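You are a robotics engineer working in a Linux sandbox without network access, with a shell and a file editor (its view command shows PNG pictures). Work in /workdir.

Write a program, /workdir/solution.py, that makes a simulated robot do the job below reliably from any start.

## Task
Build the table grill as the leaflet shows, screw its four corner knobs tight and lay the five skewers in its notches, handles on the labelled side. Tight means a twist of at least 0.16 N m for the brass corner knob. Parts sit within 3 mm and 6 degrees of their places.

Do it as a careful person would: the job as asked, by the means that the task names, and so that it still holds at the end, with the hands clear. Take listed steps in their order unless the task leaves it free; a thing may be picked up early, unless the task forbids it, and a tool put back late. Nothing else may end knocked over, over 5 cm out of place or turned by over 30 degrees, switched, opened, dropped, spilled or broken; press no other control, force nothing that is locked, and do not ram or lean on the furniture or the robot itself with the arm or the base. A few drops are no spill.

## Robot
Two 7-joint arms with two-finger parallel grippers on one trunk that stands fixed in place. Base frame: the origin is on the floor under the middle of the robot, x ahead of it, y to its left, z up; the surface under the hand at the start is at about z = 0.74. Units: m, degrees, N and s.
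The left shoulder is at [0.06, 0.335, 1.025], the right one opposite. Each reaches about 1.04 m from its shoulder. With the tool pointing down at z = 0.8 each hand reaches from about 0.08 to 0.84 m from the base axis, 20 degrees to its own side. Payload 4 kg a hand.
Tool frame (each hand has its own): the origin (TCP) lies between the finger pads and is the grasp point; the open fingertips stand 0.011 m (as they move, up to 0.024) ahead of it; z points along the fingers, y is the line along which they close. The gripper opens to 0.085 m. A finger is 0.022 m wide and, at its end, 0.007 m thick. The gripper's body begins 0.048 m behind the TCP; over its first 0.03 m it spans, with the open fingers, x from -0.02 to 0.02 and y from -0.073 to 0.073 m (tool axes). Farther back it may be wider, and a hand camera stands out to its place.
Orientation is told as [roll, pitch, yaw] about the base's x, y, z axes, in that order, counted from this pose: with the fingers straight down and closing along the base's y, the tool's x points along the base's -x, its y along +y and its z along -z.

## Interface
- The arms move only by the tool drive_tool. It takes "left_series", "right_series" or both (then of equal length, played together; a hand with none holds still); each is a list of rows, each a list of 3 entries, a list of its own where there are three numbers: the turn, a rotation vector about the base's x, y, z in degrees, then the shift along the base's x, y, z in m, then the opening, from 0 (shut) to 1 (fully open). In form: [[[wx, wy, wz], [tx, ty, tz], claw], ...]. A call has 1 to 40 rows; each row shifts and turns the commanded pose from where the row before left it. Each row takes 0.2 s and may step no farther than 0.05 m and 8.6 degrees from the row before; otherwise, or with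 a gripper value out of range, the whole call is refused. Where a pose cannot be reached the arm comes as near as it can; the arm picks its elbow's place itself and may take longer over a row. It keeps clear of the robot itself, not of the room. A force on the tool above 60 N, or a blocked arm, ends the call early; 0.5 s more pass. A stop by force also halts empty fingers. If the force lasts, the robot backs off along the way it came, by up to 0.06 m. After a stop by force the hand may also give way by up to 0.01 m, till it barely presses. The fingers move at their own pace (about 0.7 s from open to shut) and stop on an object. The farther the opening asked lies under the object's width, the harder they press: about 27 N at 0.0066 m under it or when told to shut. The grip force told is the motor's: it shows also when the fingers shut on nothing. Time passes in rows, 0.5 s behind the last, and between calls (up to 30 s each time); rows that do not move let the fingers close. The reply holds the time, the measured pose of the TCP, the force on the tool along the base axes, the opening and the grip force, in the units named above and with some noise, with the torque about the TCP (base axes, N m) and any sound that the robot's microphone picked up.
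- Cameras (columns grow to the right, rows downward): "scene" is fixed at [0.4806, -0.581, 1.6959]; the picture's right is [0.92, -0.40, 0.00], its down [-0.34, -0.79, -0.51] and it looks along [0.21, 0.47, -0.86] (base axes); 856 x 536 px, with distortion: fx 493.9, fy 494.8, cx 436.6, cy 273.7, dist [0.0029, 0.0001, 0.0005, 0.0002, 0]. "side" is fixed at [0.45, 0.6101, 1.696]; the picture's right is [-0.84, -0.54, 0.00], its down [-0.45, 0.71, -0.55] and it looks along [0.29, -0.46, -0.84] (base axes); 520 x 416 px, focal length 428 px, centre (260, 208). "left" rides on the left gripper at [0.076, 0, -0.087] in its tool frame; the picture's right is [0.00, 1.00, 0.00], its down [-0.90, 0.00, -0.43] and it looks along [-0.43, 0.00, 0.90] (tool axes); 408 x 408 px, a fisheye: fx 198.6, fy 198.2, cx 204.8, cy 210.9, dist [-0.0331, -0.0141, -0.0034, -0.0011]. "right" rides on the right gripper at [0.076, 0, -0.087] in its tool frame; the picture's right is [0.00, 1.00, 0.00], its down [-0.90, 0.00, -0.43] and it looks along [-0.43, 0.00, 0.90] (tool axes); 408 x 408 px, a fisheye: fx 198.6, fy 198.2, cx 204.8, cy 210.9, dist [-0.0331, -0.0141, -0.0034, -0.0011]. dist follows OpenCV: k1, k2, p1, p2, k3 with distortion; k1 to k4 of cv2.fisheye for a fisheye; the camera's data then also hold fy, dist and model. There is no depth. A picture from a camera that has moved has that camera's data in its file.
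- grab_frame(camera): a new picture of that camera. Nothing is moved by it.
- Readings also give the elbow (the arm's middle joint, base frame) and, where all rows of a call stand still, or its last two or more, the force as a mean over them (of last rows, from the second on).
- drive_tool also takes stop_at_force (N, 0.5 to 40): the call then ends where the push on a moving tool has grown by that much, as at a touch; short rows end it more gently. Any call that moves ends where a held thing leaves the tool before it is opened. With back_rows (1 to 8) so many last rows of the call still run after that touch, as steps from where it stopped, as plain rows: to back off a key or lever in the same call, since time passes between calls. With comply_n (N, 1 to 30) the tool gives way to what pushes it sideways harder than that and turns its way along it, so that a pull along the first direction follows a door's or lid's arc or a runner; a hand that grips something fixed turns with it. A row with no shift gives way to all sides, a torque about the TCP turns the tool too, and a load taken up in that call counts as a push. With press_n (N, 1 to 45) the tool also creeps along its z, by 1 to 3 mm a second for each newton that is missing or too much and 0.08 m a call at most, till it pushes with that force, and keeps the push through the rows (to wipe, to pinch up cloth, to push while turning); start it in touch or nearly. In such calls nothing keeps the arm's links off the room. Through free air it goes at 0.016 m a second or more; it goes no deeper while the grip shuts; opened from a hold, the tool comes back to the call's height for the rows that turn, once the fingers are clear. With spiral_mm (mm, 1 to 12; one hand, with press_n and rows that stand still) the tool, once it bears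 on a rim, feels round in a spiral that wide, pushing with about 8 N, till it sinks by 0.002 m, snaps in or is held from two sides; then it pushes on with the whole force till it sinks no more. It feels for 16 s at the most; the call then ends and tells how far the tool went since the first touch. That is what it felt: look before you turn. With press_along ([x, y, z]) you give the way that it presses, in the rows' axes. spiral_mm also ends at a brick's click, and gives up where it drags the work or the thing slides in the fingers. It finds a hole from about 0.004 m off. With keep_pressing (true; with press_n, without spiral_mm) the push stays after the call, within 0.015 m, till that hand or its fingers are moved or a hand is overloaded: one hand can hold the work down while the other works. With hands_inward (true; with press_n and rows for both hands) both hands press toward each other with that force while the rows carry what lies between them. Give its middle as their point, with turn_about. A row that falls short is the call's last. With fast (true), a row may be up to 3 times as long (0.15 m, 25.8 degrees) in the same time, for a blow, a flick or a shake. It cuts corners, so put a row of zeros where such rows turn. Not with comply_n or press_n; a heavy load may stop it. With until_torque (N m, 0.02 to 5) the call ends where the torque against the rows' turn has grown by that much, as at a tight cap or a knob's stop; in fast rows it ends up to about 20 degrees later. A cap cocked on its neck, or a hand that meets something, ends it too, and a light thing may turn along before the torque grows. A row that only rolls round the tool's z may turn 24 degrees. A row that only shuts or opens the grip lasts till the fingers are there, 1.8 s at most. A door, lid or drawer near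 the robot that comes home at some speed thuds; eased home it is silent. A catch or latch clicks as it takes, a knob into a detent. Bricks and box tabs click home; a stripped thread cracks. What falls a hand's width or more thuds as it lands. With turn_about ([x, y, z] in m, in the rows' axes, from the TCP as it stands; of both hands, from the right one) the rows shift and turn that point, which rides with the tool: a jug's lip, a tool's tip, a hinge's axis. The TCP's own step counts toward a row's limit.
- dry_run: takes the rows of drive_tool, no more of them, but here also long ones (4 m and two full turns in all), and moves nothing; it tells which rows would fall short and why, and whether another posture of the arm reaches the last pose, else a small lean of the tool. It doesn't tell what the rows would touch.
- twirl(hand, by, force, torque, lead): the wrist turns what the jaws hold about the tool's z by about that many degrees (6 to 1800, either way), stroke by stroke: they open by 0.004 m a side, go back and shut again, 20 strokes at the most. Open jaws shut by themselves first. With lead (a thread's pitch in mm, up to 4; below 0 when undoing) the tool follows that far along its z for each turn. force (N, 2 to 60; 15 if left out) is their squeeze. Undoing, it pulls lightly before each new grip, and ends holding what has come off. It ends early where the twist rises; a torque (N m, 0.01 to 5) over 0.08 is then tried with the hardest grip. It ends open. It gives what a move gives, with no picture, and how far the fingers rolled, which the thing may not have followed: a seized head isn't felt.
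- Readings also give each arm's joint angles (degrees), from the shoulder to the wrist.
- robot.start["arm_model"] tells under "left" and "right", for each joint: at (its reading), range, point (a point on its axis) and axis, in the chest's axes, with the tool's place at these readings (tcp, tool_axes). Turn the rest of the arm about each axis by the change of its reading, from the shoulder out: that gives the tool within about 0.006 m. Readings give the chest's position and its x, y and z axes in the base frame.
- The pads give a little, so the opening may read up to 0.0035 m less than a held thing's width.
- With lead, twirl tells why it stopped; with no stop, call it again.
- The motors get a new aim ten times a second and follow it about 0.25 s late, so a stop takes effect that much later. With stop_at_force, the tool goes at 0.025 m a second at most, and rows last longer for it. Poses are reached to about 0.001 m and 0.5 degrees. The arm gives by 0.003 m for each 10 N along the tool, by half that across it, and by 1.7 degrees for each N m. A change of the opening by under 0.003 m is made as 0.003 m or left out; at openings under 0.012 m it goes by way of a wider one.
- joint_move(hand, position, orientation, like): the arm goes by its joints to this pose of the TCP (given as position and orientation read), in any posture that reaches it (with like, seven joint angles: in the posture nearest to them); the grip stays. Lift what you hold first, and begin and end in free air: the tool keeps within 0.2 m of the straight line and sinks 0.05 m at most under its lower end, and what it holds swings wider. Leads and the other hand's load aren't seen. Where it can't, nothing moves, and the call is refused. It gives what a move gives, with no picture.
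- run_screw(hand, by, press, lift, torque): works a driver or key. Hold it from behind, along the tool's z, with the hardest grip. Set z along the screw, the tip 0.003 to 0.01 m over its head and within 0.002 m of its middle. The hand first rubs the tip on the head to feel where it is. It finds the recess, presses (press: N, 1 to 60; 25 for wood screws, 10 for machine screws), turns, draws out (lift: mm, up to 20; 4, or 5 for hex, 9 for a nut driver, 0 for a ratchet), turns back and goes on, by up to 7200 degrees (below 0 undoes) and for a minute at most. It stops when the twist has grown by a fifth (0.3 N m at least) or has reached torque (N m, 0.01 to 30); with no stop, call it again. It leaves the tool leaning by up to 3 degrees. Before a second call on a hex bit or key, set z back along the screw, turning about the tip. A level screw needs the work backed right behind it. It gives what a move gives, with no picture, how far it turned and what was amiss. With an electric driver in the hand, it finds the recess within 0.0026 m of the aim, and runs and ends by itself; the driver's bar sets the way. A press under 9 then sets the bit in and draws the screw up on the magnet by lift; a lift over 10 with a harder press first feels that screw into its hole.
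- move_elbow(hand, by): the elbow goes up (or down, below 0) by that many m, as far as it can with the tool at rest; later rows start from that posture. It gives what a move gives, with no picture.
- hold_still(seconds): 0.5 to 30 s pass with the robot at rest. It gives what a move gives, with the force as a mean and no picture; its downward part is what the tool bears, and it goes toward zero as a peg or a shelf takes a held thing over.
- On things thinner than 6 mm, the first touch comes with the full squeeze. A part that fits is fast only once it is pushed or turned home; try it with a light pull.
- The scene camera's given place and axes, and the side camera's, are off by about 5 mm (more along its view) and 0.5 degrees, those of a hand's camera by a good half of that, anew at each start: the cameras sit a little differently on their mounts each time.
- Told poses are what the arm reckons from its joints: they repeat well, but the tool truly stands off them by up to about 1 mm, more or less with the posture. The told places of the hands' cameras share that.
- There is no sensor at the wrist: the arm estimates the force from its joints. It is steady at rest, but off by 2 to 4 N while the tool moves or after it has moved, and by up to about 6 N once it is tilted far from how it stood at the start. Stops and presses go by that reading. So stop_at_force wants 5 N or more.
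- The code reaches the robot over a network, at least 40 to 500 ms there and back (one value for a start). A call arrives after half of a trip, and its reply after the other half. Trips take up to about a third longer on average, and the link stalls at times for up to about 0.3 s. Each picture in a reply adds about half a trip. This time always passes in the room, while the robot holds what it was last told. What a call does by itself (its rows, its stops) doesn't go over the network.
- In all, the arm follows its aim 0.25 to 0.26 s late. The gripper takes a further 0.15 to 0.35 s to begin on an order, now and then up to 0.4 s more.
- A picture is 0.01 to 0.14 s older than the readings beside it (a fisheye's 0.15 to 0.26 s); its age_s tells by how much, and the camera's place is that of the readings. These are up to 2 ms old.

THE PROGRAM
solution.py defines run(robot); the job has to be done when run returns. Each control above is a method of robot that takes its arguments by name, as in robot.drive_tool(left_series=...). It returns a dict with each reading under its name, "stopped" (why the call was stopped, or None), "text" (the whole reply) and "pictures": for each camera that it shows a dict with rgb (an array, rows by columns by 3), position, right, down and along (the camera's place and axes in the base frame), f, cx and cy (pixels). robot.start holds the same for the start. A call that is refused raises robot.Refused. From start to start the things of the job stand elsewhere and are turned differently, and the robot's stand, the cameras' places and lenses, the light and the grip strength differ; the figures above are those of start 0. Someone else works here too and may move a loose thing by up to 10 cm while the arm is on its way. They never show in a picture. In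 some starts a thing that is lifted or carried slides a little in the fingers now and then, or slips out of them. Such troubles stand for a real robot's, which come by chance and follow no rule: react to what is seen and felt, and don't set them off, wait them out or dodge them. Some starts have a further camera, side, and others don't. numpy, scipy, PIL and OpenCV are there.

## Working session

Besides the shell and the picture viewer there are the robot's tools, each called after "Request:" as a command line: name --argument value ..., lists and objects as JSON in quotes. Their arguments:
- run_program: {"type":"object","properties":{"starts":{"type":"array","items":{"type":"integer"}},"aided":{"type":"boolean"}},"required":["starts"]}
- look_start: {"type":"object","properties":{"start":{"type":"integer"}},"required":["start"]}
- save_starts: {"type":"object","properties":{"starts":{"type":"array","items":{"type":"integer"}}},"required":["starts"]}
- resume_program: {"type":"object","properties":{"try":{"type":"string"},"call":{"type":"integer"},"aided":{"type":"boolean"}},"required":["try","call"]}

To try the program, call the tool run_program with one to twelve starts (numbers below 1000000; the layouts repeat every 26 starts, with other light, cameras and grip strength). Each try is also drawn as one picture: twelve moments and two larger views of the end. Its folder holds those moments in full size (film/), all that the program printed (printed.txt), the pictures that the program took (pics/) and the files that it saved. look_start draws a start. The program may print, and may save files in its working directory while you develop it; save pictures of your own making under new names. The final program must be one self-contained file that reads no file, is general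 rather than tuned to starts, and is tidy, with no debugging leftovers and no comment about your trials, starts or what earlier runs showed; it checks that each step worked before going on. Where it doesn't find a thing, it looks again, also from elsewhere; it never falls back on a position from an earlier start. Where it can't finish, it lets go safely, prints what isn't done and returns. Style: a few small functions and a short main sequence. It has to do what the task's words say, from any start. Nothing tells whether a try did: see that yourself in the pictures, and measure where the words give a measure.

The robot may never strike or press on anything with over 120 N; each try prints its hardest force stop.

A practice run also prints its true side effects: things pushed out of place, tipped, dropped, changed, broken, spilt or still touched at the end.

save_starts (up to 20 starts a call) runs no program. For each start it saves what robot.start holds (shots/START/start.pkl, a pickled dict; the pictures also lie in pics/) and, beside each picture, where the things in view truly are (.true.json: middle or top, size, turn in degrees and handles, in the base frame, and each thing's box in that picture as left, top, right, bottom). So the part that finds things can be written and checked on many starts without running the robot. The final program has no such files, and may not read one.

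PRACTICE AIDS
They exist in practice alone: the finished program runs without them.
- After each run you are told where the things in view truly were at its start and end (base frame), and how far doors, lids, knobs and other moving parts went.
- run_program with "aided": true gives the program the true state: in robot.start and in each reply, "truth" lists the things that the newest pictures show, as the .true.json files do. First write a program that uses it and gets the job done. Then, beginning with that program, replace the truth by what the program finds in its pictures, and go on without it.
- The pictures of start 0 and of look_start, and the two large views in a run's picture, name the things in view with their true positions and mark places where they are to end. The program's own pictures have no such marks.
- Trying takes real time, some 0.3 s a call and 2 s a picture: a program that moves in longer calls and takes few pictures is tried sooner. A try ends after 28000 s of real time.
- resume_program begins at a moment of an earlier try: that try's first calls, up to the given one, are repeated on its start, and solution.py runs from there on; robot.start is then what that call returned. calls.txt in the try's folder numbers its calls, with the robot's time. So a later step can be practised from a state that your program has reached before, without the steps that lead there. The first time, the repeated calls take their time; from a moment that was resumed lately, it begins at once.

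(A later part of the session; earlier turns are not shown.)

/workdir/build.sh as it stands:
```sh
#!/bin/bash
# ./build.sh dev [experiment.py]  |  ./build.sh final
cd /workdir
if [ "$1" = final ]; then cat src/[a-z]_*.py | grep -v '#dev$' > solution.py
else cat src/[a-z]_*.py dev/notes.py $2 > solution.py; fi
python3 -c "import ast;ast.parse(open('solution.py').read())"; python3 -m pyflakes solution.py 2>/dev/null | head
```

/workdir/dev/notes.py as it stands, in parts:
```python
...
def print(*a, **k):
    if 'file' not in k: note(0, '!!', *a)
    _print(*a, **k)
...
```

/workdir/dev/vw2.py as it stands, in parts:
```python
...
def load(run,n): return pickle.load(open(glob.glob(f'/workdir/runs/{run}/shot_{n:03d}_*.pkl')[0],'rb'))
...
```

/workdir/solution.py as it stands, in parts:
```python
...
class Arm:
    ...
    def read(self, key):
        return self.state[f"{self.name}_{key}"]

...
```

```bash
cd /workdir && ls runs/028_start54/film runs/028_start54/pics | tail -30; python3 - <<'E'
import pickle,cv2,numpy as np
ims=[]
for n in (147,148,149,166,167,168):
    d=pickle.load(open(f'/workdir/runs/028_start54/p{n:03d}.pkl','rb'))
    if n==147: print(d.keys())
    p=d['picture'] if 'picture' in d else d['pic']
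    rgb=p['rgb']
    if not hasattr(rgb,'shape'): rgb=cv2.imdecode(np.frombuffer(rgb,np.uint8),1)
    ims.append(cv2.resize(rgb[40:330,50:360,::-1],None,fx=2,fy=2,interpolation=cv2.INTER_CUBIC))
cv2.imwrite('/workdir/tmp/z.png',np.vstack([np.hstack(ims[:3]),np.hstack(ims[3:])]))
E
python3 - <<'E'
import json,glob
f=sorted(glob.glob('/workdir/shots/0/**/*.true.json',recursive=True))[0]
d=json.load(open(f))
L=d if isinstance(d,list) else d.get('things',d)
for t in L:
    if 'skewer' in str(t): print(t); break
E
grep -ho "skewer middle \[[^]]*0.842\], turned [-0-9.]*" -r runs/*/printed.txt 2>/dev/null | head -3
```

```text
811_right.json
811_right.png
813_right.json
813_right.png
825_right.json
825_right.png
826_left.json
826_left.png
831_right.json
831_right.png
832_left.json
832_left.png
839_left.json
839_left.png
842_right.json
842_right.png
844_right.json
844_right.png
848_left.json
848_left.png
850_left.json
850_left.png
852_left.json
852_left.png
855_right.json
855_right.png
857_right.json
857_right.png
859_right.json
859_right.png
dict_keys(['arm', 'pic', 'state', 'others', 'arms', 'things'])
{'name': 'dark-handled skewer', 'centre': [0.7, -0.177, 0.76], 'size': [0.015, 0.243, 0.015], 'yaw': -90.0, 'tilt': 0, 'foot_top_z': [0.753, 0.768], 'box': [86, 221, 106, 274]}
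  File "<stdin>", line 9, in <module>
IndexError: too many indices for array: array is 1-dimensional, but 3 were indexed
```

```bash
cd /workdir && ls runs/028_start54/film; python3 - <<'E'
import glob,cv2,numpy as np
fs=sorted(glob.glob('/workdir/runs/028_start54/pics/*.png'))
sel=fs[-22:-19]+fs[-3:]
print(sel)
ims=[cv2.resize(cv2.imread(f)[40:330,50:360],None,fx=2,fy=2,interpolation=cv2.INTER_CUBIC) for f in sel]
cv2.imwrite('/workdir/tmp/z.png',np.vstack([np.hstack(ims[:3]),np.hstack(ims[3:])]))
E
python3 - <<'E'
import json,glob,collections
c=collections.Counter()
for s in range(26):
    seen=set()
    for f in glob.glob(f'/workdir/shots/{s}/**/*.true.json',recursive=True):
        d=json.load(open(f)); L=d if isinstance(d,list) else d.get('things',d)
        for t in L:
            if 'skewer' in t.get('name',''): seen.add((tuple(t['centre']),t['tilt'],t['yaw']))
    for x in seen: c[x[1]]+=1
print(c)
E
```

```text
00_0s.png
01_54s.png
02_132s.png
03_189s.png
04_297s.png
05_469s.png
06_725s.png
07_949s.png
08_1179s.png
09_1394s.png
10_1722s.png
11_2063s.png
['/workdir/runs/028_start54/pics/785_left.png', '/workdir/runs/028_start54/pics/788_right.png', '/workdir/runs/028_start54/pics/790_right.png', '/workdir/runs/028_start54/pics/855_right.png', '/workdir/runs/028_start54/pics/857_right.png', '/workdir/runs/028_start54/pics/859_right.png']
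Counter({0: 97, 2: 28, 90: 1, 8: 1, 10: 1, 1: 1, 6: 1})
```

View /workdir/tmp/z.png

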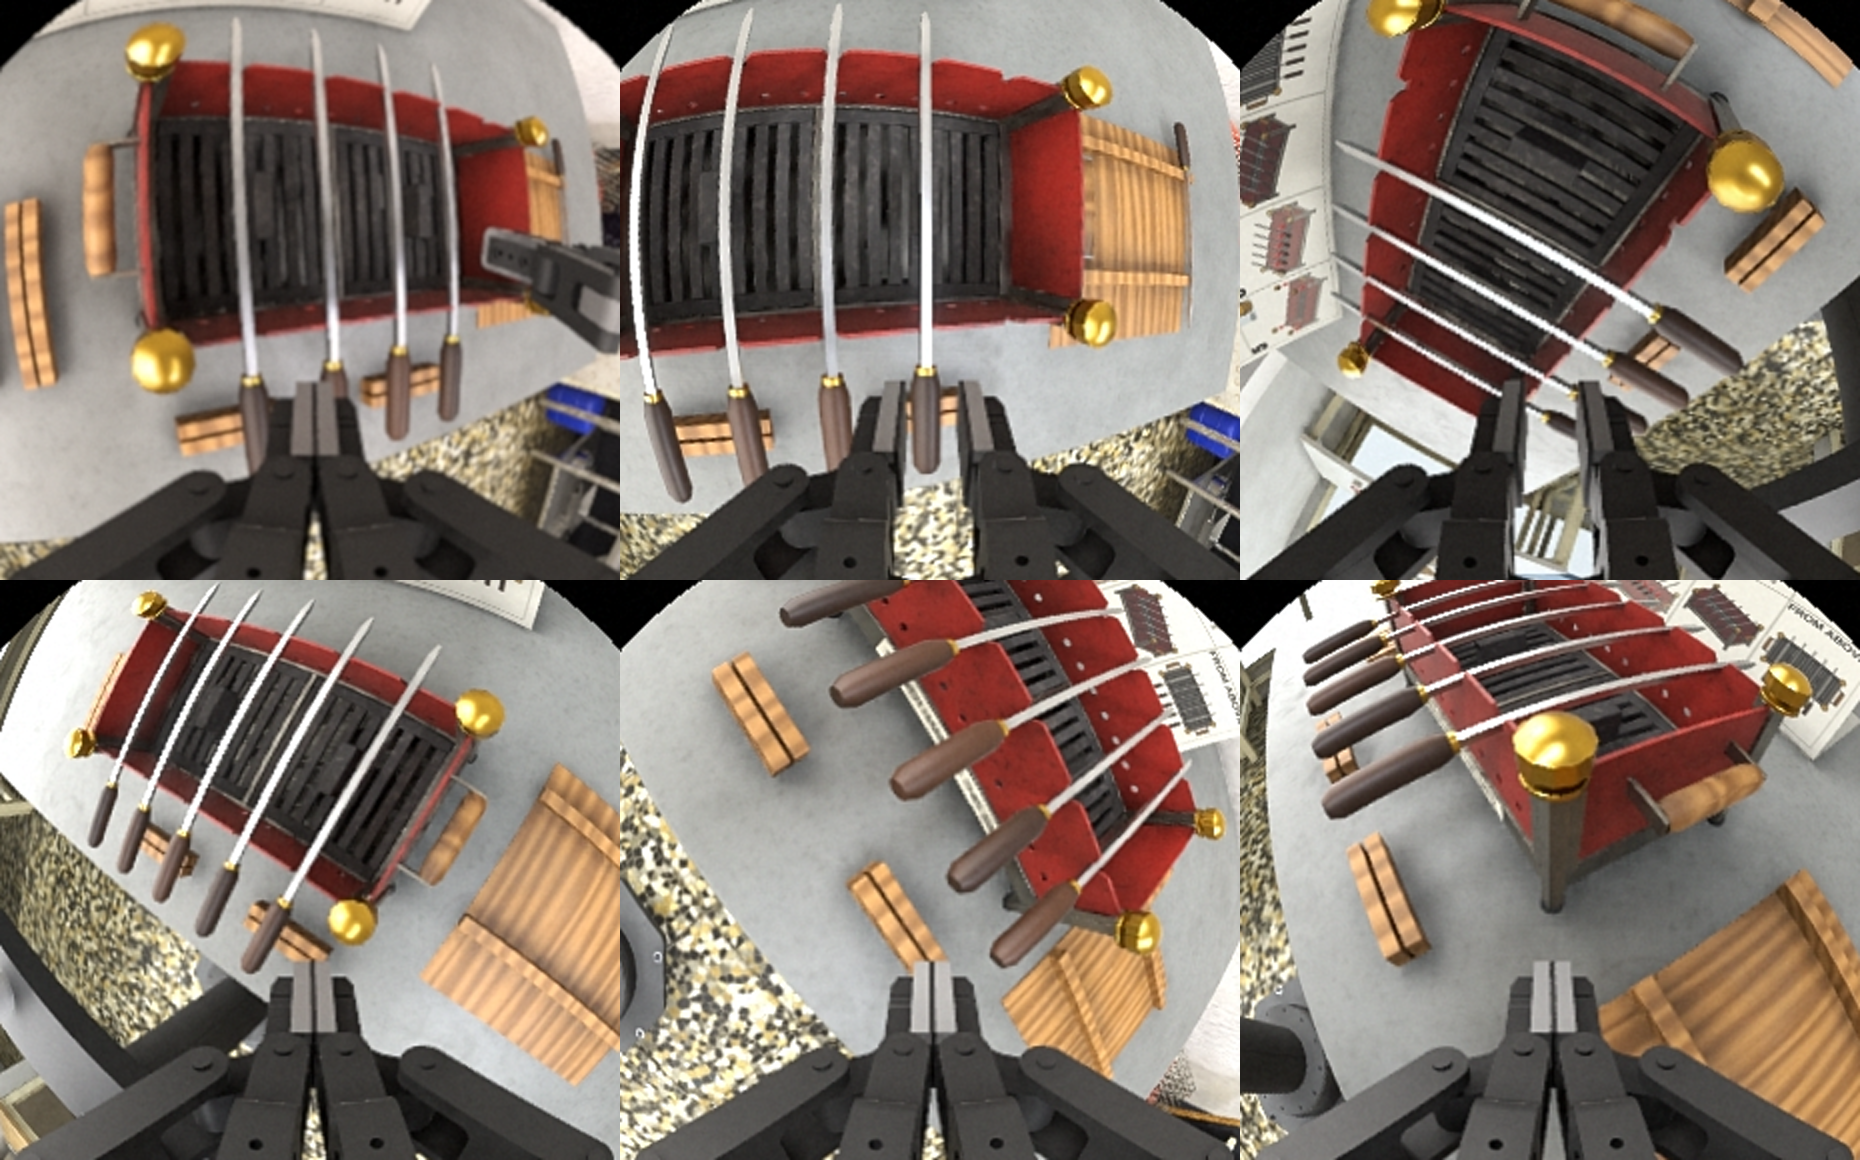

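```bash
cd /workdir && python3 - <<'E'
import json,glob,collections
for s in range(26):
    seen=set()
    for f in glob.glob(f'/workdir/shots/{s}/**/*.true.json',recursive=True):
        d=json.load(open(f)); L=d if isinstance(d,list) else d.get('things',d)
        for t in L:
            if 'skewer' in t.get('name','') and t['tilt']>3: seen.add(str({k:v for k,v in t.items() if k!='box'}))
    for x in seen: print(s,x)
E
python3 - <<'E'
import glob,cv2,numpy as np
ims=[cv2.resize(cv2.imread('/workdir/runs/028_start54/pics/788_right.png')[40:90,50:230],None,fx=9,fy=9,interpolation=cv2.INTER_CUBIC),
cv2.resize(cv2.imread('/workdir/runs/028_start54/pics/857_right.png')[45:155,180:360],None,fx=9,fy=9,interpolation=cv2.INTER_CUBIC)]
cv2.imwrite('/workdir/tmp/z.png',np.vstack(ims))
E
grep -n "long wall\|feet\|line up\|slid \|While\|pan " runs/028_start59/log.txt | cut -c1-200 | sed -n 14,140p
```

```text
2 {'name': 'dark-handled skewer', 'centre': [0.749, -0.244, 0.745], 'size': [0.015, 0.243, 0.015], 'yaw': -6.0, 'tilt': 90, 'foot_top_z': [0.734, 0.756]}
3 {'name': 'dark-handled skewer', 'centre': [0.758, -0.062, 0.758], 'size': [0.015, 0.243, 0.015], 'yaw': 86.0, 'tilt': 8, 'foot_top_z': [0.733, 0.784]}
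9 {'name': 'dark-handled skewer', 'centre': [0.779, -0.301, 0.761], 'size': [0.015, 0.243, 0.015], 'yaw': -74.0, 'tilt': 10, 'foot_top_z': [0.733, 0.789]}
13 {'name': 'dark-handled skewer', 'centre': [0.754, -0.164, 0.759], 'size': [0.015, 0.243, 0.015], 'yaw': -105.0, 'tilt': 6, 'foot_top_z': [0.739, 0.778]}
109: 208 c114 p30   line up 0.03 [-0.2 -0.5 -2.4  0.2 -0.  -0.3]
110: 213 c114 p31     pan 0.69 pan [755. -15. 801.] 
111: 213 c115 p31   slid [ 0.2  0.5 -0.1  0.5  0.   0.2] 0.92
113: 213 c115 p31   line up 0.03 [ 0.4 -0.2 -0.  -0.6 -0.1  0.1]
116: 230 c116 p33     pan 0.75 pan [755. -16. 801.] 
126: 245 c122 p35     pan 0.71 pan [755. -15. 801.] 
127: 270 c122 p37     pan 0.73 pan [757. -16. 801.] 
131: 270 c123 p37 plan long wall left 6.5 True [721. 197. 776.] lean 45 slant 14 
135: 284 c125 p39     merits long wall 0 1.12 1.08 0.47 0.27 1.12
136: 284 c125 p39   refined 1.12 1.15 long wall [720. 195. 778.] 
137: 284 c125 p39 plan long wall left 6.3 True [720. 195. 778.] lean 44 slant 0 
139: 290 c127 p40     merits long wall 0 1.09 1.05 0.14 0.41 1.09
140: 290 c127 p40   refined 1.09 1.08 long wall [720. 195. 778.] 
144: 315 c128 p42     pan 0.68 pan [757. -16. 801.] 
145: 315 c128 p42   slid [-0.5  0.6  0.1 -0.5 -0.3 -0.7] 1.22
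146: 315 c128 p42   held long wall [819.   4. 912.] 
147: 315 c128 p42   line up 0.097 [ 1.   0.9 -0.3  1.  -0.2 -0.7]
148: 325 c129 p44     pan 0.67 pan [757. -16. 801.] 
149: 325 c130 p44   slid [ 0.2  0.3  0.5 -0.3  0.  -0.4] 1.21
150: 325 c130 p44   held long wall [819.   5. 890.] 
151: 325 c130 p44   line up 0.075 [ 0.1 -0.6  0.4 -0.6 -0.1  0.2]
152: 336 c130 p46     pan 0.66 pan [757. -16. 801.] 
153: 336 c131 p46   slid [-0.2  0.2  0.2  0.4  0.1 -0.1] 1.21
154: 336 c131 p46   held long wall [819.   5. 882.] 
155: 336 c131 p46   feet [67.  66.3] [-0.  -0.6  0.7 -0.8 -0.2 -0.2] [-2.3, -3.4, -2.3]
159: 358 c132 p49     pan 0.67 pan [757. -16. 801.] 
160: 358 c135 p49     merits long wall 10 1.15 1.11 0.20 0.27 1.18
161: 358 c135 p49   refined 1.15 1.11 long wall [818.   4. 816.] 
162: 358 c135 p49 misfit long wall 0.37
166: 358 c135 p49 plan long wall left 0.9 True [721. 247. 778.] lean 22 slant 0 
169: 369 c137 p51     merits long wall 0 1.02 0.97 0.38 0.97 1.02
170: 369 c137 p51   refined 1.02 1.14 long wall [721. 247. 778.] 
171: 369 c137 p51 plan long wall left 0.9 True [721. 247. 778.] lean 22 slant 0 
173: 375 c140 p52     merits long wall 0 1.03 0.97 0.17 0.43 1.03
174: 375 c140 p52   refined 1.03 1.23 long wall [721. 247. 778.] 
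178: 399 c140 p54     pan 0.70 pan [757. -16. 801.] 
179: 399 c141 p54   slid [ 0.   0.2  0.5  0.1 -0.3 -0.1] 1.15
180: 399 c141 p54   held long wall [696. -37. 912.] 
181: 399 c141 p54   line up 0.097 [ 0.5  0.4 -0.4  0.1 -0.1 -0. ]
182: 409 c142 p56     pan 0.70 pan [757. -16. 801.] 
183: 409 c143 p56   slid [ 0.6  0.1 -0.5  0.1  0.  -0.1] 1.17
184: 409 c143 p56   held long wall [696. -36. 890.] 
185: 409 c143 p56   line up 0.075 [ 0.1  0.3 -0.1 -0.4  0.2  0. ]
186: 420 c143 p58     pan 0.68 pan [757. -16. 801.] 
187: 420 c144 p58   slid [-0.   0.2 -0.7  0.  -0.  -0.2] 1.13
188: 420 c144 p58   held long wall [695. -36. 882.] 
189: 420 c144 p58   feet [67.4 67.4] [-0.1  0.2  1.4  0.1  0.  -0.1] [0.2, -0.8, -1.9]
190: 428 c144 p58 !! While fitting long wall 2: the long wall did not go in.
193: 437 c145 p60     pan 0.72 pan [757. -16. 801.] 
194: 437 c145 p60   slid [-3.6  0.3  0.5  0.1  8.6 -0.1] 1.15
195: 437 c145 p60   held long wall [696. -36. 913.] 
196: 437 c145 p60   line up 0.097 [-5.5  0.4  1.5  0.3  8.5  0.4]
197: 443 c146 p62     pan 0.70 pan [757. -16. 801.] 
198: 443 c147 p62   slid [-0.4  0.5  0.7  0.1 -0.2 -0.2] 1.15
199: 443 c147 p62   held long wall [695. -37. 912.] 
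200: 443 c147 p62   line up 0.097 [ 0.1 -0.4  0.1 -0.2  0.  -0.3]
201: 453 c147 p64     pan 0.69 pan [757. -16. 801.] 
202: 453 c148 p64   slid [ 0.3  0.3 -0.3 -0.3  0.  -0.2] 1.16
203: 453 c148 p64   held long wall [696. -37. 889.] 
204: 453 c148 p64   line up 0.075 [ 0.5  0.9 -0.6  0.4  0.1  0.3]
205: 458 c149 p66     pan 0.66 pan [757. -16. 801.] 
206: 458 c149 p66   slid [ 0.2  0.3 -0.2  0.1 -0.1 -0.1] 1.14
207: 458 c149 p66   held long wall [695. -36. 890.] 
208: 458 c149 p66   line up 0.075 [ 0.4 -0.5 -0.2 -0.3 -0.2 -0.2]
209: 470 c150 p68     pan 0.68 pan [757. -16. 801.] 
210: 470 c150 p68   slid [ 0.   0.2  0.   0.2  0.1 -0.1] 1.12
211: 470 c150 p68   held long wall [695. -36. 883.] 
212: 470 c150 p68   feet [67.1 68.2] [-0.3 -0.3  1.6 -0.4  0.2 -0.1] [0.9, -2.0, -1.6]
213: 478 c150 p68 !! While fitting long wall 2: the long wall did not go in.
216: 487 c151 p70     pan 0.68 pan [757. -16. 801.] 
217: 487 c152 p70   slid [-4.3  0.4  0.8  0.3  9.9 -0.1] 1.10
218: 487 c152 p70   held long wall [695. -34. 912.] 
219: 487 c152 p70   line up 0.097 [-7.7  0.4  0.5  0.1  9.8 -0.3]
220: 493 c153 p72     pan 0.66 pan [757. -16. 801.] 
221: 493 c153 p72   slid [-0.1  0.2 -0.8  0.2 -0.  -0.1] 1.13
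222: 493 c153 p72   held long wall [696. -37. 912.] 
223: 493 c153 p72   line up 0.097 [ 1.   0.4 -0.5  0.2 -0.4 -0.3]
224: 502 c154 p74     pan 0.64 pan [757. -16. 801.] 
225: 502 c154 p74   slid [-0.2  0.5  0.6 -0.2  0.  -0.3] 1.13
226: 502 c154 p74   held long wall [696. -36. 891.] 
227: 502 c154 p74   line up 0.075 [ 0.2  0.5  0.8  0.6 -0.   0.4]
228: 513 c155 p76     pan 0.68 pan [757. -16. 801.] 
229: 513 c155 p76   slid [-0.2  0.3  0.1  0.2  0.4  0.3] 1.09
230: 513 c155 p76   held long wall [695. -36. 883.] 
231: 513 c155 p76   feet [66.5 69.2] [-0.7 -0.7  1.9 -1.   0.6 -0.1] [0.5, -5.3, 1.1]
232: 518 c156 p78     pan 0.68 pan [757. -16. 801.] 
233: 518 c157 p78   slid [ 0.1  0.3 -0.   0.3  0.1 -0. ] 1.15
234: 518 c157 p78   held long wall [695. -36. 890.] 
235: 518 c157 p78   line up 0.075 [ 0.2 -0.5 -0.1  0.  -0.3 -0.1]
236: 530 c158 p80     pan 0.68 pan [757. -16. 801.] 
237: 530 c158 p80   slid [-0.3  0.2 -0.1  0.4  0.7 -0.2] 1.12
238: 530 c158 p80   held long wall [696. -36. 882.] 
239: 530 c158 p80   feet [64.3 69.5] [-0.8  0.3  0.9 -0.2  1.2 -0.3] [0.6, -3.7, -0.7]
240: 536 c159 p82     pan 0.66 pan [757. -16. 801.] 
241: 536 c160 p82   slid [ 0.3  0.4 -0.1 -0.1 -0.3 -0.2] 1.14
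242: 536 c160 p82   held long wall [695. -36. 890.] 
243: 536 c160 p82   line up 0.075 [-0.1  0.2 -0.1  0.5 -0.3  0.4]
244: 547 c160 p84     pan 0.66 pan [757. -16. 801.] 
245: 547 c161 p84   slid [-0.5  0.1  0.7  0.3  0.1  0.1] 1.10
246: 547 c161 p84   held long wall [695. -37. 882.] 
247: 547 c161 p84   feet [67.  67.8] [ 0.9 -0.7  1.4 -0.5  0.2 -0.1] [0.4, -2.6, -3.1]
251: 569 c162 p87     pan 0.61 pan [757. -16. 801.] 
252: 569 c164 p87     merits long wall 10 1.08 1.04 0.17 0.29 1.11
253: 569 c164 p87   refined 1.08 1.03 long wall [696. -36. 816.] 
254: 569 c164 p87 misfit long wall 0.53
258: 580 c165 p89     pan 0.69 pan [757. -16. 801.] 
259: 605 c166 p91     pan 0.72 pan [756. -13. 801.] 
274: 648 c171 p96     pan 0.67 pan [756. -13. 801.] 
275: 648 c172 p96   slid [-0.8 -0.3 -0.8  0.   0.8 -0.1] 1.29
277: 648 c172 p96   line up 0.097 [-0.5 -1.4 -0.4 -0.2  0.7 -0.2]
278: 657 c172 p98     pan 0.62 pan [756. -13. 801.] 
279: 657 c173 p98   slid [ 0.4 -0.1 -0.6 -0.1 -0.1 -0.2] 1.27
281: 657 c173 p98   line up 0.075 [-0.1 -0.2 -0.6  0.3  0.1 -0.1]
282: 669 c174 p100     pan 0.67 pan [756. -13. 801.] 
283: 669 c175 p100   slid [-0.5 -0.2  0.2  0.1  0.1 -0.1] 1.27
285: 669 c175 p100   feet [65.5 66.8] [-1.2 -0.5  0.1 -0.5  0.6 -0.2] [-0.7, -0.7, -1.4]
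289: 690 c176 p103     pan 0.53 pan [755. -13. 801.] 
319: 772 c190 p111     pan 0.62 pan [756. -13. 801.] 
320: 772 c191 p111   slid [ 1.7  0.  -1.  -1.4 -0.8 -0.7] 1.05
322: 772 c191 p111   line up 0.097 [ 0.8 -2.5 -1.7 -1.3  0.7 -0.4]
323: 777 c191 p113     pan 0.60 pan [756. -13. 801.] 
324: 777 c192 p113   slid [-0.3 -0.5  0.4 -1.4  0.2 -0.6] 1.08
326: 777 c192 p113   line up 0.097 [ 0.1 -0.5 -0.  -0.2 -0.3  0.5]
327: 785 c193 p115     pan 0.60 pan [756. -13. 801.] 
328: 785 c193 p115   slid [-0.6 -0.2  0.  -1.   0.  -0.6] 1.05
330: 785 c193 p115   line up 0.075 [-0.6 -0.9 -0.   0.2 -0.  -0. ]
331: 796 c194 p117     pan 0.59 pan [756. -13. 801.] 
```

View /workdir/tmp/z.png

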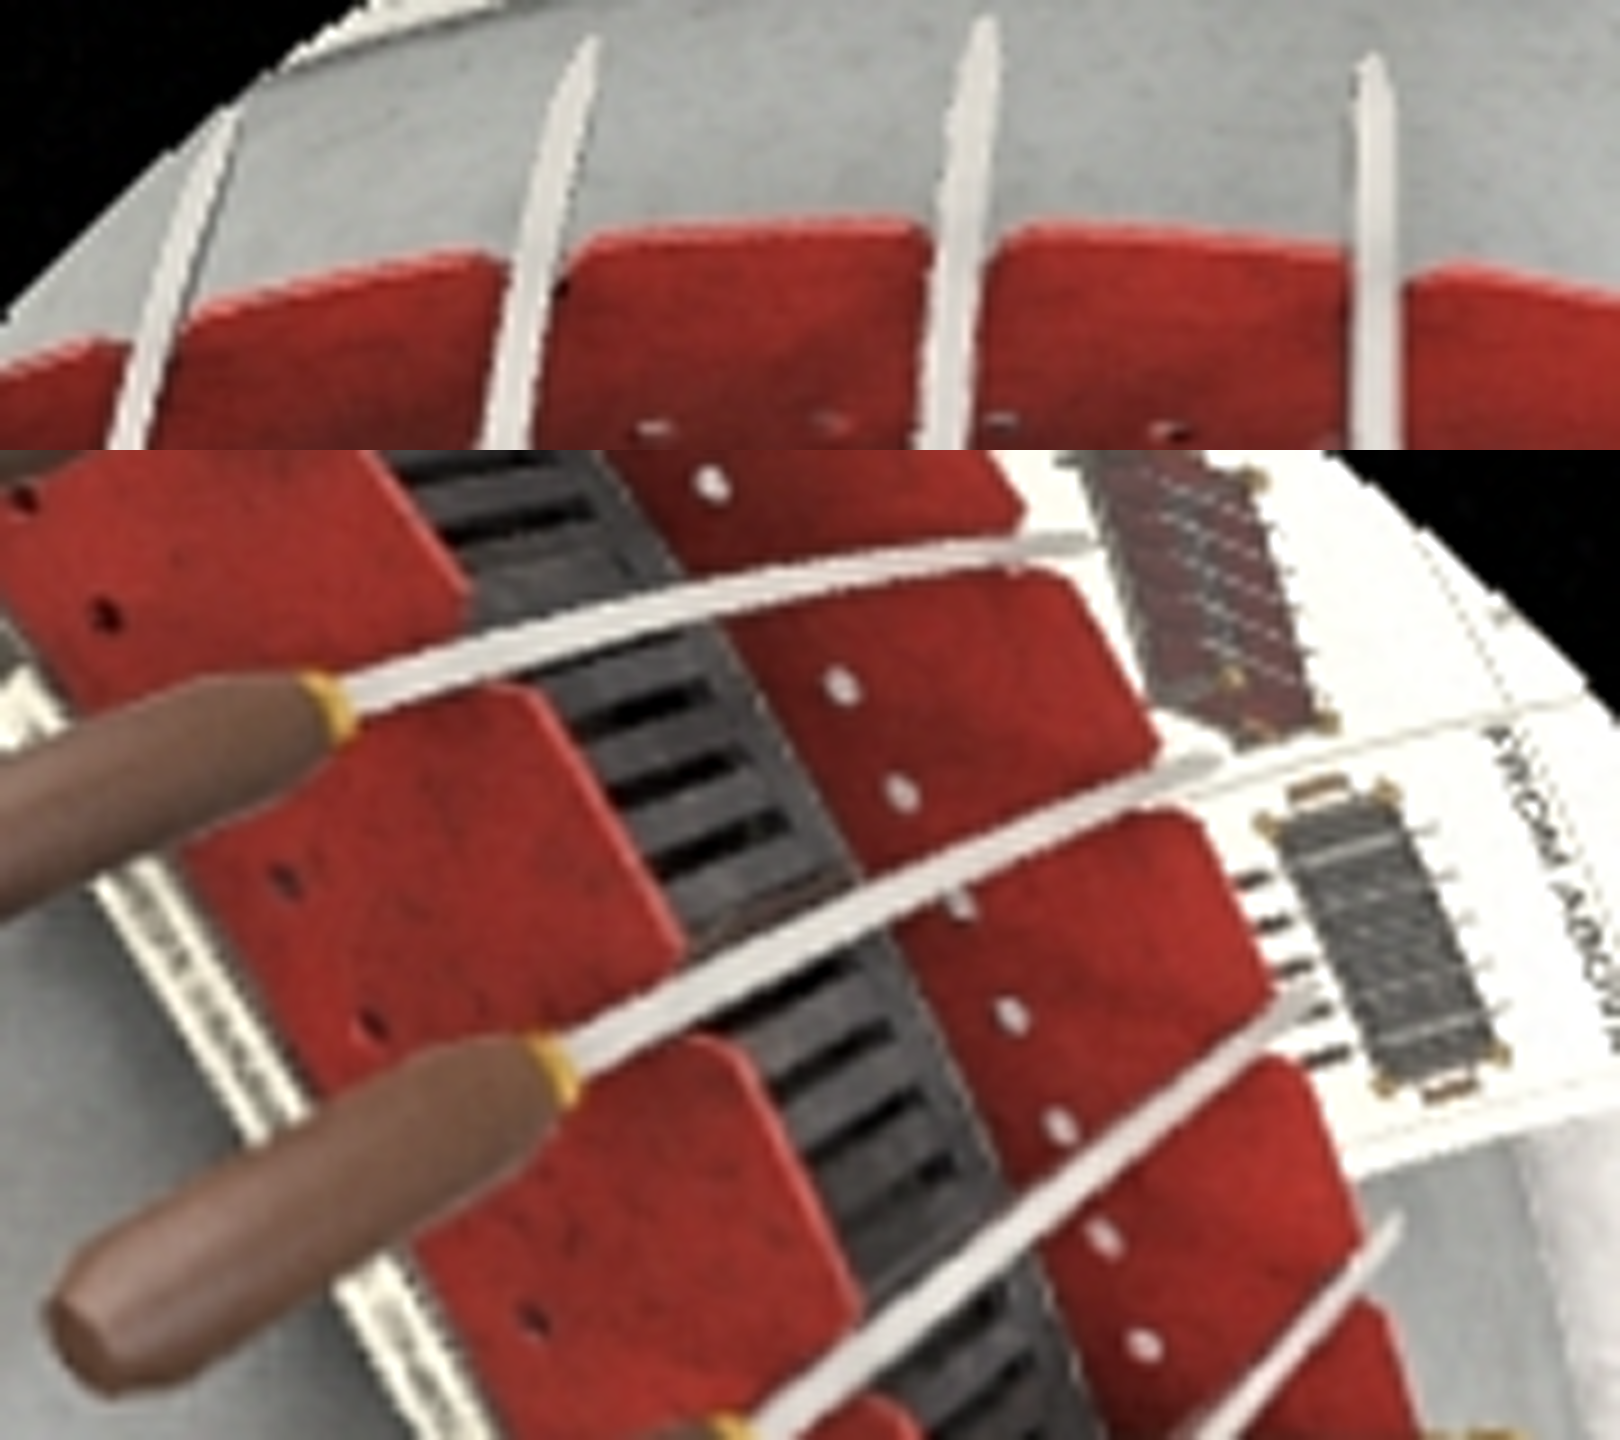

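```bash
cd /workdir && cat > tmp/lint.py <<'E'
import ast,sys,re,builtins,collections
src=open('/workdir/solution.py').read(); tree=ast.parse(src)
loads=collections.Counter(); attrs=collections.Counter()
for n in ast.walk(tree):
    if isinstance(n,ast.Name) and isinstance(n.ctx,ast.Load): loads[n.id]+=1
    if isinstance(n,ast.Attribute) and isinstance(n.ctx,ast.Load): attrs[n.attr]+=1
stores=set()
for n in ast.walk(tree):
    if isinstance(n,ast.Name) and not isinstance(n.ctx,ast.Load): stores.add(n.id)
    if isinstance(n,(ast.FunctionDef,ast.ClassDef)): stores.add(n.name)
    if isinstance(n,ast.arg): stores.add(n.arg)
    if isinstance(n,ast.alias): stores.add(n.asname or n.name)
    if isinstance(n,ast.ExceptHandler) and n.name: stores.add(n.name)
print('undefined',[k for k in loads if k not in stores and not hasattr(builtins,k)])
print('never used',[k for k in stores if not loads[k] and not attrs[k] and not k.startswith('_')])
print('attrs never read',{n.attr for n in ast.walk(tree) if isinstance(n,ast.Attribute) and isinstance(n.ctx,ast.Store) and not attrs[n.attr]})
for f in ast.walk(tree):
    if isinstance(f,ast.FunctionDef):
        L={n.id for n in ast.walk(f) if isinstance(n,ast.Name) and isinstance(n.ctx,ast.Load)}
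        S={n.id for n in ast.walk(f) if isinstance(n,ast.Name) and isinstance(n.ctx,ast.Store)}|{a.arg for a in f.args.args}
        u=S-L-{'_','self'}
        if u: print('unused in',f.name,u)
        if f.end_lineno-f.lineno>24: print('long',f.name,f.end_lineno-f.lineno)
print('max line',max(map(len,src.split('\n'))),'over 130:',sum(len(l)>130 for l in src.split('\n')),'over 120:',sum(len(l)>120 for l in src.split('\n')))
E
./build.sh final; python3 tmp/lint.py; grep -n "trial\|starts\|\bruns\b\|earlier" solution.py | cut -c1-170; cat tmp/ed.py; for s in 58 68; do grep -n -B12 -A14 "While" runs/028_start$s/log.txt | cut -c1-170; done | head -90
```

```text
undefined []
never used ['slack', 'run']
attrs never read set()
unused in lookalikes {'upset'}
unused in route {'slack'}
max line 146 over 130: 18 over 120: 59
611:    """Its y runs up its face from the middle of its lower edge."""
720:            runs = (layers[LAYER["along"]].take(at) * (way[..., 0] ** 2 - way[..., 1] ** 2)
722:            score, full = score + runs @ length / 127, full + 0.6 * layers[LAYER["open"]].take(at) @ length / 127
776:    """The twist that puts most edge points on edges, by a search that narrows down on its best trials."""
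780:        trials = np.vstack([best, best[random.integers(len(best), size=400)] + random.normal(size=(400, len(scatter))) @ scatter])
781:        merit = sum(e.fit(trials) for e in edges) * (1 - 0.002 * norm(trials @ whiten) ** 2)
782:        best = trials[np.argsort(-merit)[:12]]
912:        starts = [(expected, 0), (self.climb(expected[None], spread, about=about), 0.04), *others]
913:        fits = [fit_edges(self.kind, start, self.views, self.solids, spread + 0.3 * (spread > 0), wobble, about) for start, _ in starts]
914:        merits = [self.merit(fit) - handicap for fit, (_, handicap) in zip(fits, starts)]
922:    def trial(self, starts, spread=None, rounds=16):
923:        """A pose that the colours lead to from some starts, set right by the edges."""
924:        kind, pose = self.kind, self.climb(starts, spread, rounds)
944:    def climb(self, starts, spread=None, rounds=16, about=None):
945:        """A random search from the best of some starts, by twists along the axes of a frame on the thing."""
947:        poses, scores = starts, self.scores(starts)
952:            trials = best[:, None].nudged(twists * (self.kind.spread if spread is None else spread)) @ about.inv()
953:            scores = self.scores(trials)
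954:            poses, scores = trials[np.arange(len(best)), scores.argmax(1)], scores.max(1)
963:        return self.trial(Pose.join([turns @ Pose(-kind.spot) + blob + shift for shift in shifts]))
993:    trials = [evidence.focus(pose @ kind.spot).trial(pose[None], 0.2 * kind.spread, 8) for pose in guesses]
995:        credits = [evidence.credit(pose) for pose in trials]
998:            tried, trials = tried + blobs, trials + [evidence.search(blob) for blob in blobs]
999:            credits = [evidence.credit(pose) for pose in trials]
1002:        best = trials.pop(np.argmax(credits))
1408:        starts = Pose(self.pan.pose.p + grid(np.arange(-0.12, 0.13, 0.012), np.arange(-0.12, 0.13, 0.012), [0]))
1409:        self.bench = Thing(BENCH, Evidence(BENCH, views, self.things).climb(starts))
1411:        starts = Pose.join([Pose(places, turn(Z, yaw)) @ LEAFLET.upright for yaw in (-8, 0, 8)])
1412:        leaflet = Evidence(LEAFLET, views, self.things).focus(places.mean(0) + 0.1 * Z, 8).climb(starts)
def sub(f,a,b,c=1):
    s=open(f).read(); assert s.count(a)>=1,(f,a); open(f,'w').write(s.replace(a,b,c))
def between(f,a,b,new):
    s=open(f).read(); i=s.index(a); j=s.index(b,i+1) if b else len(s); open(f,'w').write(s[:i]+new+s[j:])
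A,B,C,D,E,F,G=['/workdir/src/'+n for n in ('a_geometry.py','b_parts.py','c_vision.py','d_arms.py','e_shop.py','f_plan.py','g_skills.py')]
369-1235 c225 p107 twirl 2352.0 the twist at the wrist rose to the torque asked for 1.0 None
370-1237 c226 p107 plan knob right 1.0 True [ 653. -508.  753.] lean 10 slant 0 
371-1237 c226 p107     travel left 1 0 -0.000
372-1241 c226 p107     travel right 1 0 0.020
373-1243 c226 p108     travel right 2 1 0.010
374-1248 c229 p109     merits knob 2 0.86 0.82 0.86 0.51 0.86
375-1248 c229 p109   refined 0.86 0.84 knob [ 653. -508.  752.] 
376-1248 c229 p109 plan knob right 1.5 True [ 653. -508.  752.] lean 10 slant 0 
377-1248 c229 p109     travel right 1 1 0.003
378-1254 c234 p110     merits knob 0 0.95 0.91 0.93 0.54 0.95
379-1254 c234 p110   refined 0.95 1.10 knob [ 653. -508.  752.] 
380-1266 c234 p110   gap 0.0238 short [ 0.3  0.3  0.1  0.2 -0.1  0. ]
381:1269 c234 p110 !! While fitting knob 4: the knob has slipped from the hand.
382-1269 c234 p110     travel right 1 0 0.003
383-1271 c234 p111     travel right 1 0 0.010
384-1274 c234 p112     travel right 2 1 0.009
385-1278 c235 p113     knob 0.70 0.68 -0.03 -29.78
386-1278 c239 p113     merits knob 12 0.65 0.67 0.65 0.58 0.92
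387-1278 c239 p113   found knob [ 578. -523.  753.] 
388-1278 c244 p113 plan knob right 11.1 False [ 578. -523.  753.] lean 90 slant 0 [ 502. -178.  752.]
389-1278 c244 p113     travel right 1 0 0.014
390-1291 c244 p114     travel right 2 1 0.020
391-1296 c248 p115     merits knob 12 0.73 0.70 0.67 0.51 0.81
392-1296 c248 p115   refined 0.73 0.79 knob [ 578. -522.  752.] 
393-1296 c253 p115 plan knob right 10.0 False [ 578. -522.  752.] lean 90 slant 0 [ 505. -231.  752.]
394-1296 c253 p115     travel right 2 1 0.009
395-1308 c257 p116     merits knob 12 0.39 0.35 0.37 0.22 0.47
396-1308 c257 p116 gone knob 0.39 -0.25 [ 578. -522.  752.]
397:1308 c257 p116 !! While fitting knob 4: the knob is not where it was.
398-1308 c257 p116     travel right 1 0 0.020
399-1314 c257 p117     travel right 1 0 0.020
400-1317 c258 p118     travel right 3 2 0.020
401-1322 c259 p119     knob 0.65 -0.09 -0.73 -29.59
402-1322 c263 p119     merits knob 16 0.67 0.62 0.67 0.49 0.89
403-1322 c263 p119   found knob [ 663. -508.  753.] 
404-1322 c268 p119 plan knob right 10.0 False [ 663. -508.  753.] lean 60 slant 0 [ 740. -516.  740.]
405-1322 c268 p119     travel right 1 0 0.010
406-1335 c269 p120     travel right 2 1 0.018
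407-1338 c271 p121     merits knob 16 0.84 0.80 0.79 0.57 0.92
408-1338 c271 p121   refined 0.84 1.09 knob [ 663. -508.  751.] 
409-1338 c276 p121 plan knob right 10.5 False [ 663. -508.  751.] lean 60 slant 0 [ 607. -565.  740.]
410-1338 c276 p121     travel right 1 0 0.005
411-1350 c276 p121   elbow right [0.4609, -0.2471, 1.1233]
102- 187 c116 p29     merits grate 6 1.02 0.97 0.84 0.83 1.04
103- 187 c116 p29   refined 1.01 1.19 grate [705.  75. 788.] 
104- 187 c116 p29 misfit grate 0.17
105- 187 c117 p29     shut in? end wall 0.2
106- 187 c117 p29     shut in? end wall 0.4
107- 187 c118 p29     shut in? knob 2.0
108- 187 c118 p29     shut in? knob 2.8
109- 187 c118 p29 plan grate left 1.6 True [843. 541. 746.] lean 20 slant 0 
110- 187 c119 p29     travel left 2 1 0.000
111- 196 c119 p30     travel left 1 0 0.001
112- 200 c121 p31     merits grate 0 0.43 0.39 0.30 0.34 0.43
113- 200 c121 p31 gone grate 0.43 0.10 [843. 541. 746.]
114: 200 c121 p31 !! While fitting grate 2: the grate is not where it was.
115- 200 c121 p31     travel left 1 0 0.011
116- 203 c121 p32     travel left 1 0 0.020
117- 206 c121 p33     travel left 1 0 0.007
118- 210 c124 p34     grate 0.81 0.81 0.81 0.38
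119- 210 c126 p34     merits grate 0 0.81 0.77 0.62 0.61 0.81
120- 210 c126 p34   found grate [813. 495. 754.] 
121- 210 c126 p34     shut in? end wall 0.2
122- 210 c127 p34     shut in? end wall 0.4
123- 210 c127 p34     shut in? knob 2.0
124- 210 c127 p34     shut in? knob 2.8
125- 210 c128 p34 plan grate left 1.5 True [813. 495. 746.] lean 20 slant 0 
126- 210 c128 p34     travel left 1 0 0.007
127- 218 c128 p35     travel left 2 1 0.013
128- 221 c129 p36     merits grate 0 0.88 0.84 0.66 0.63 0.88
```

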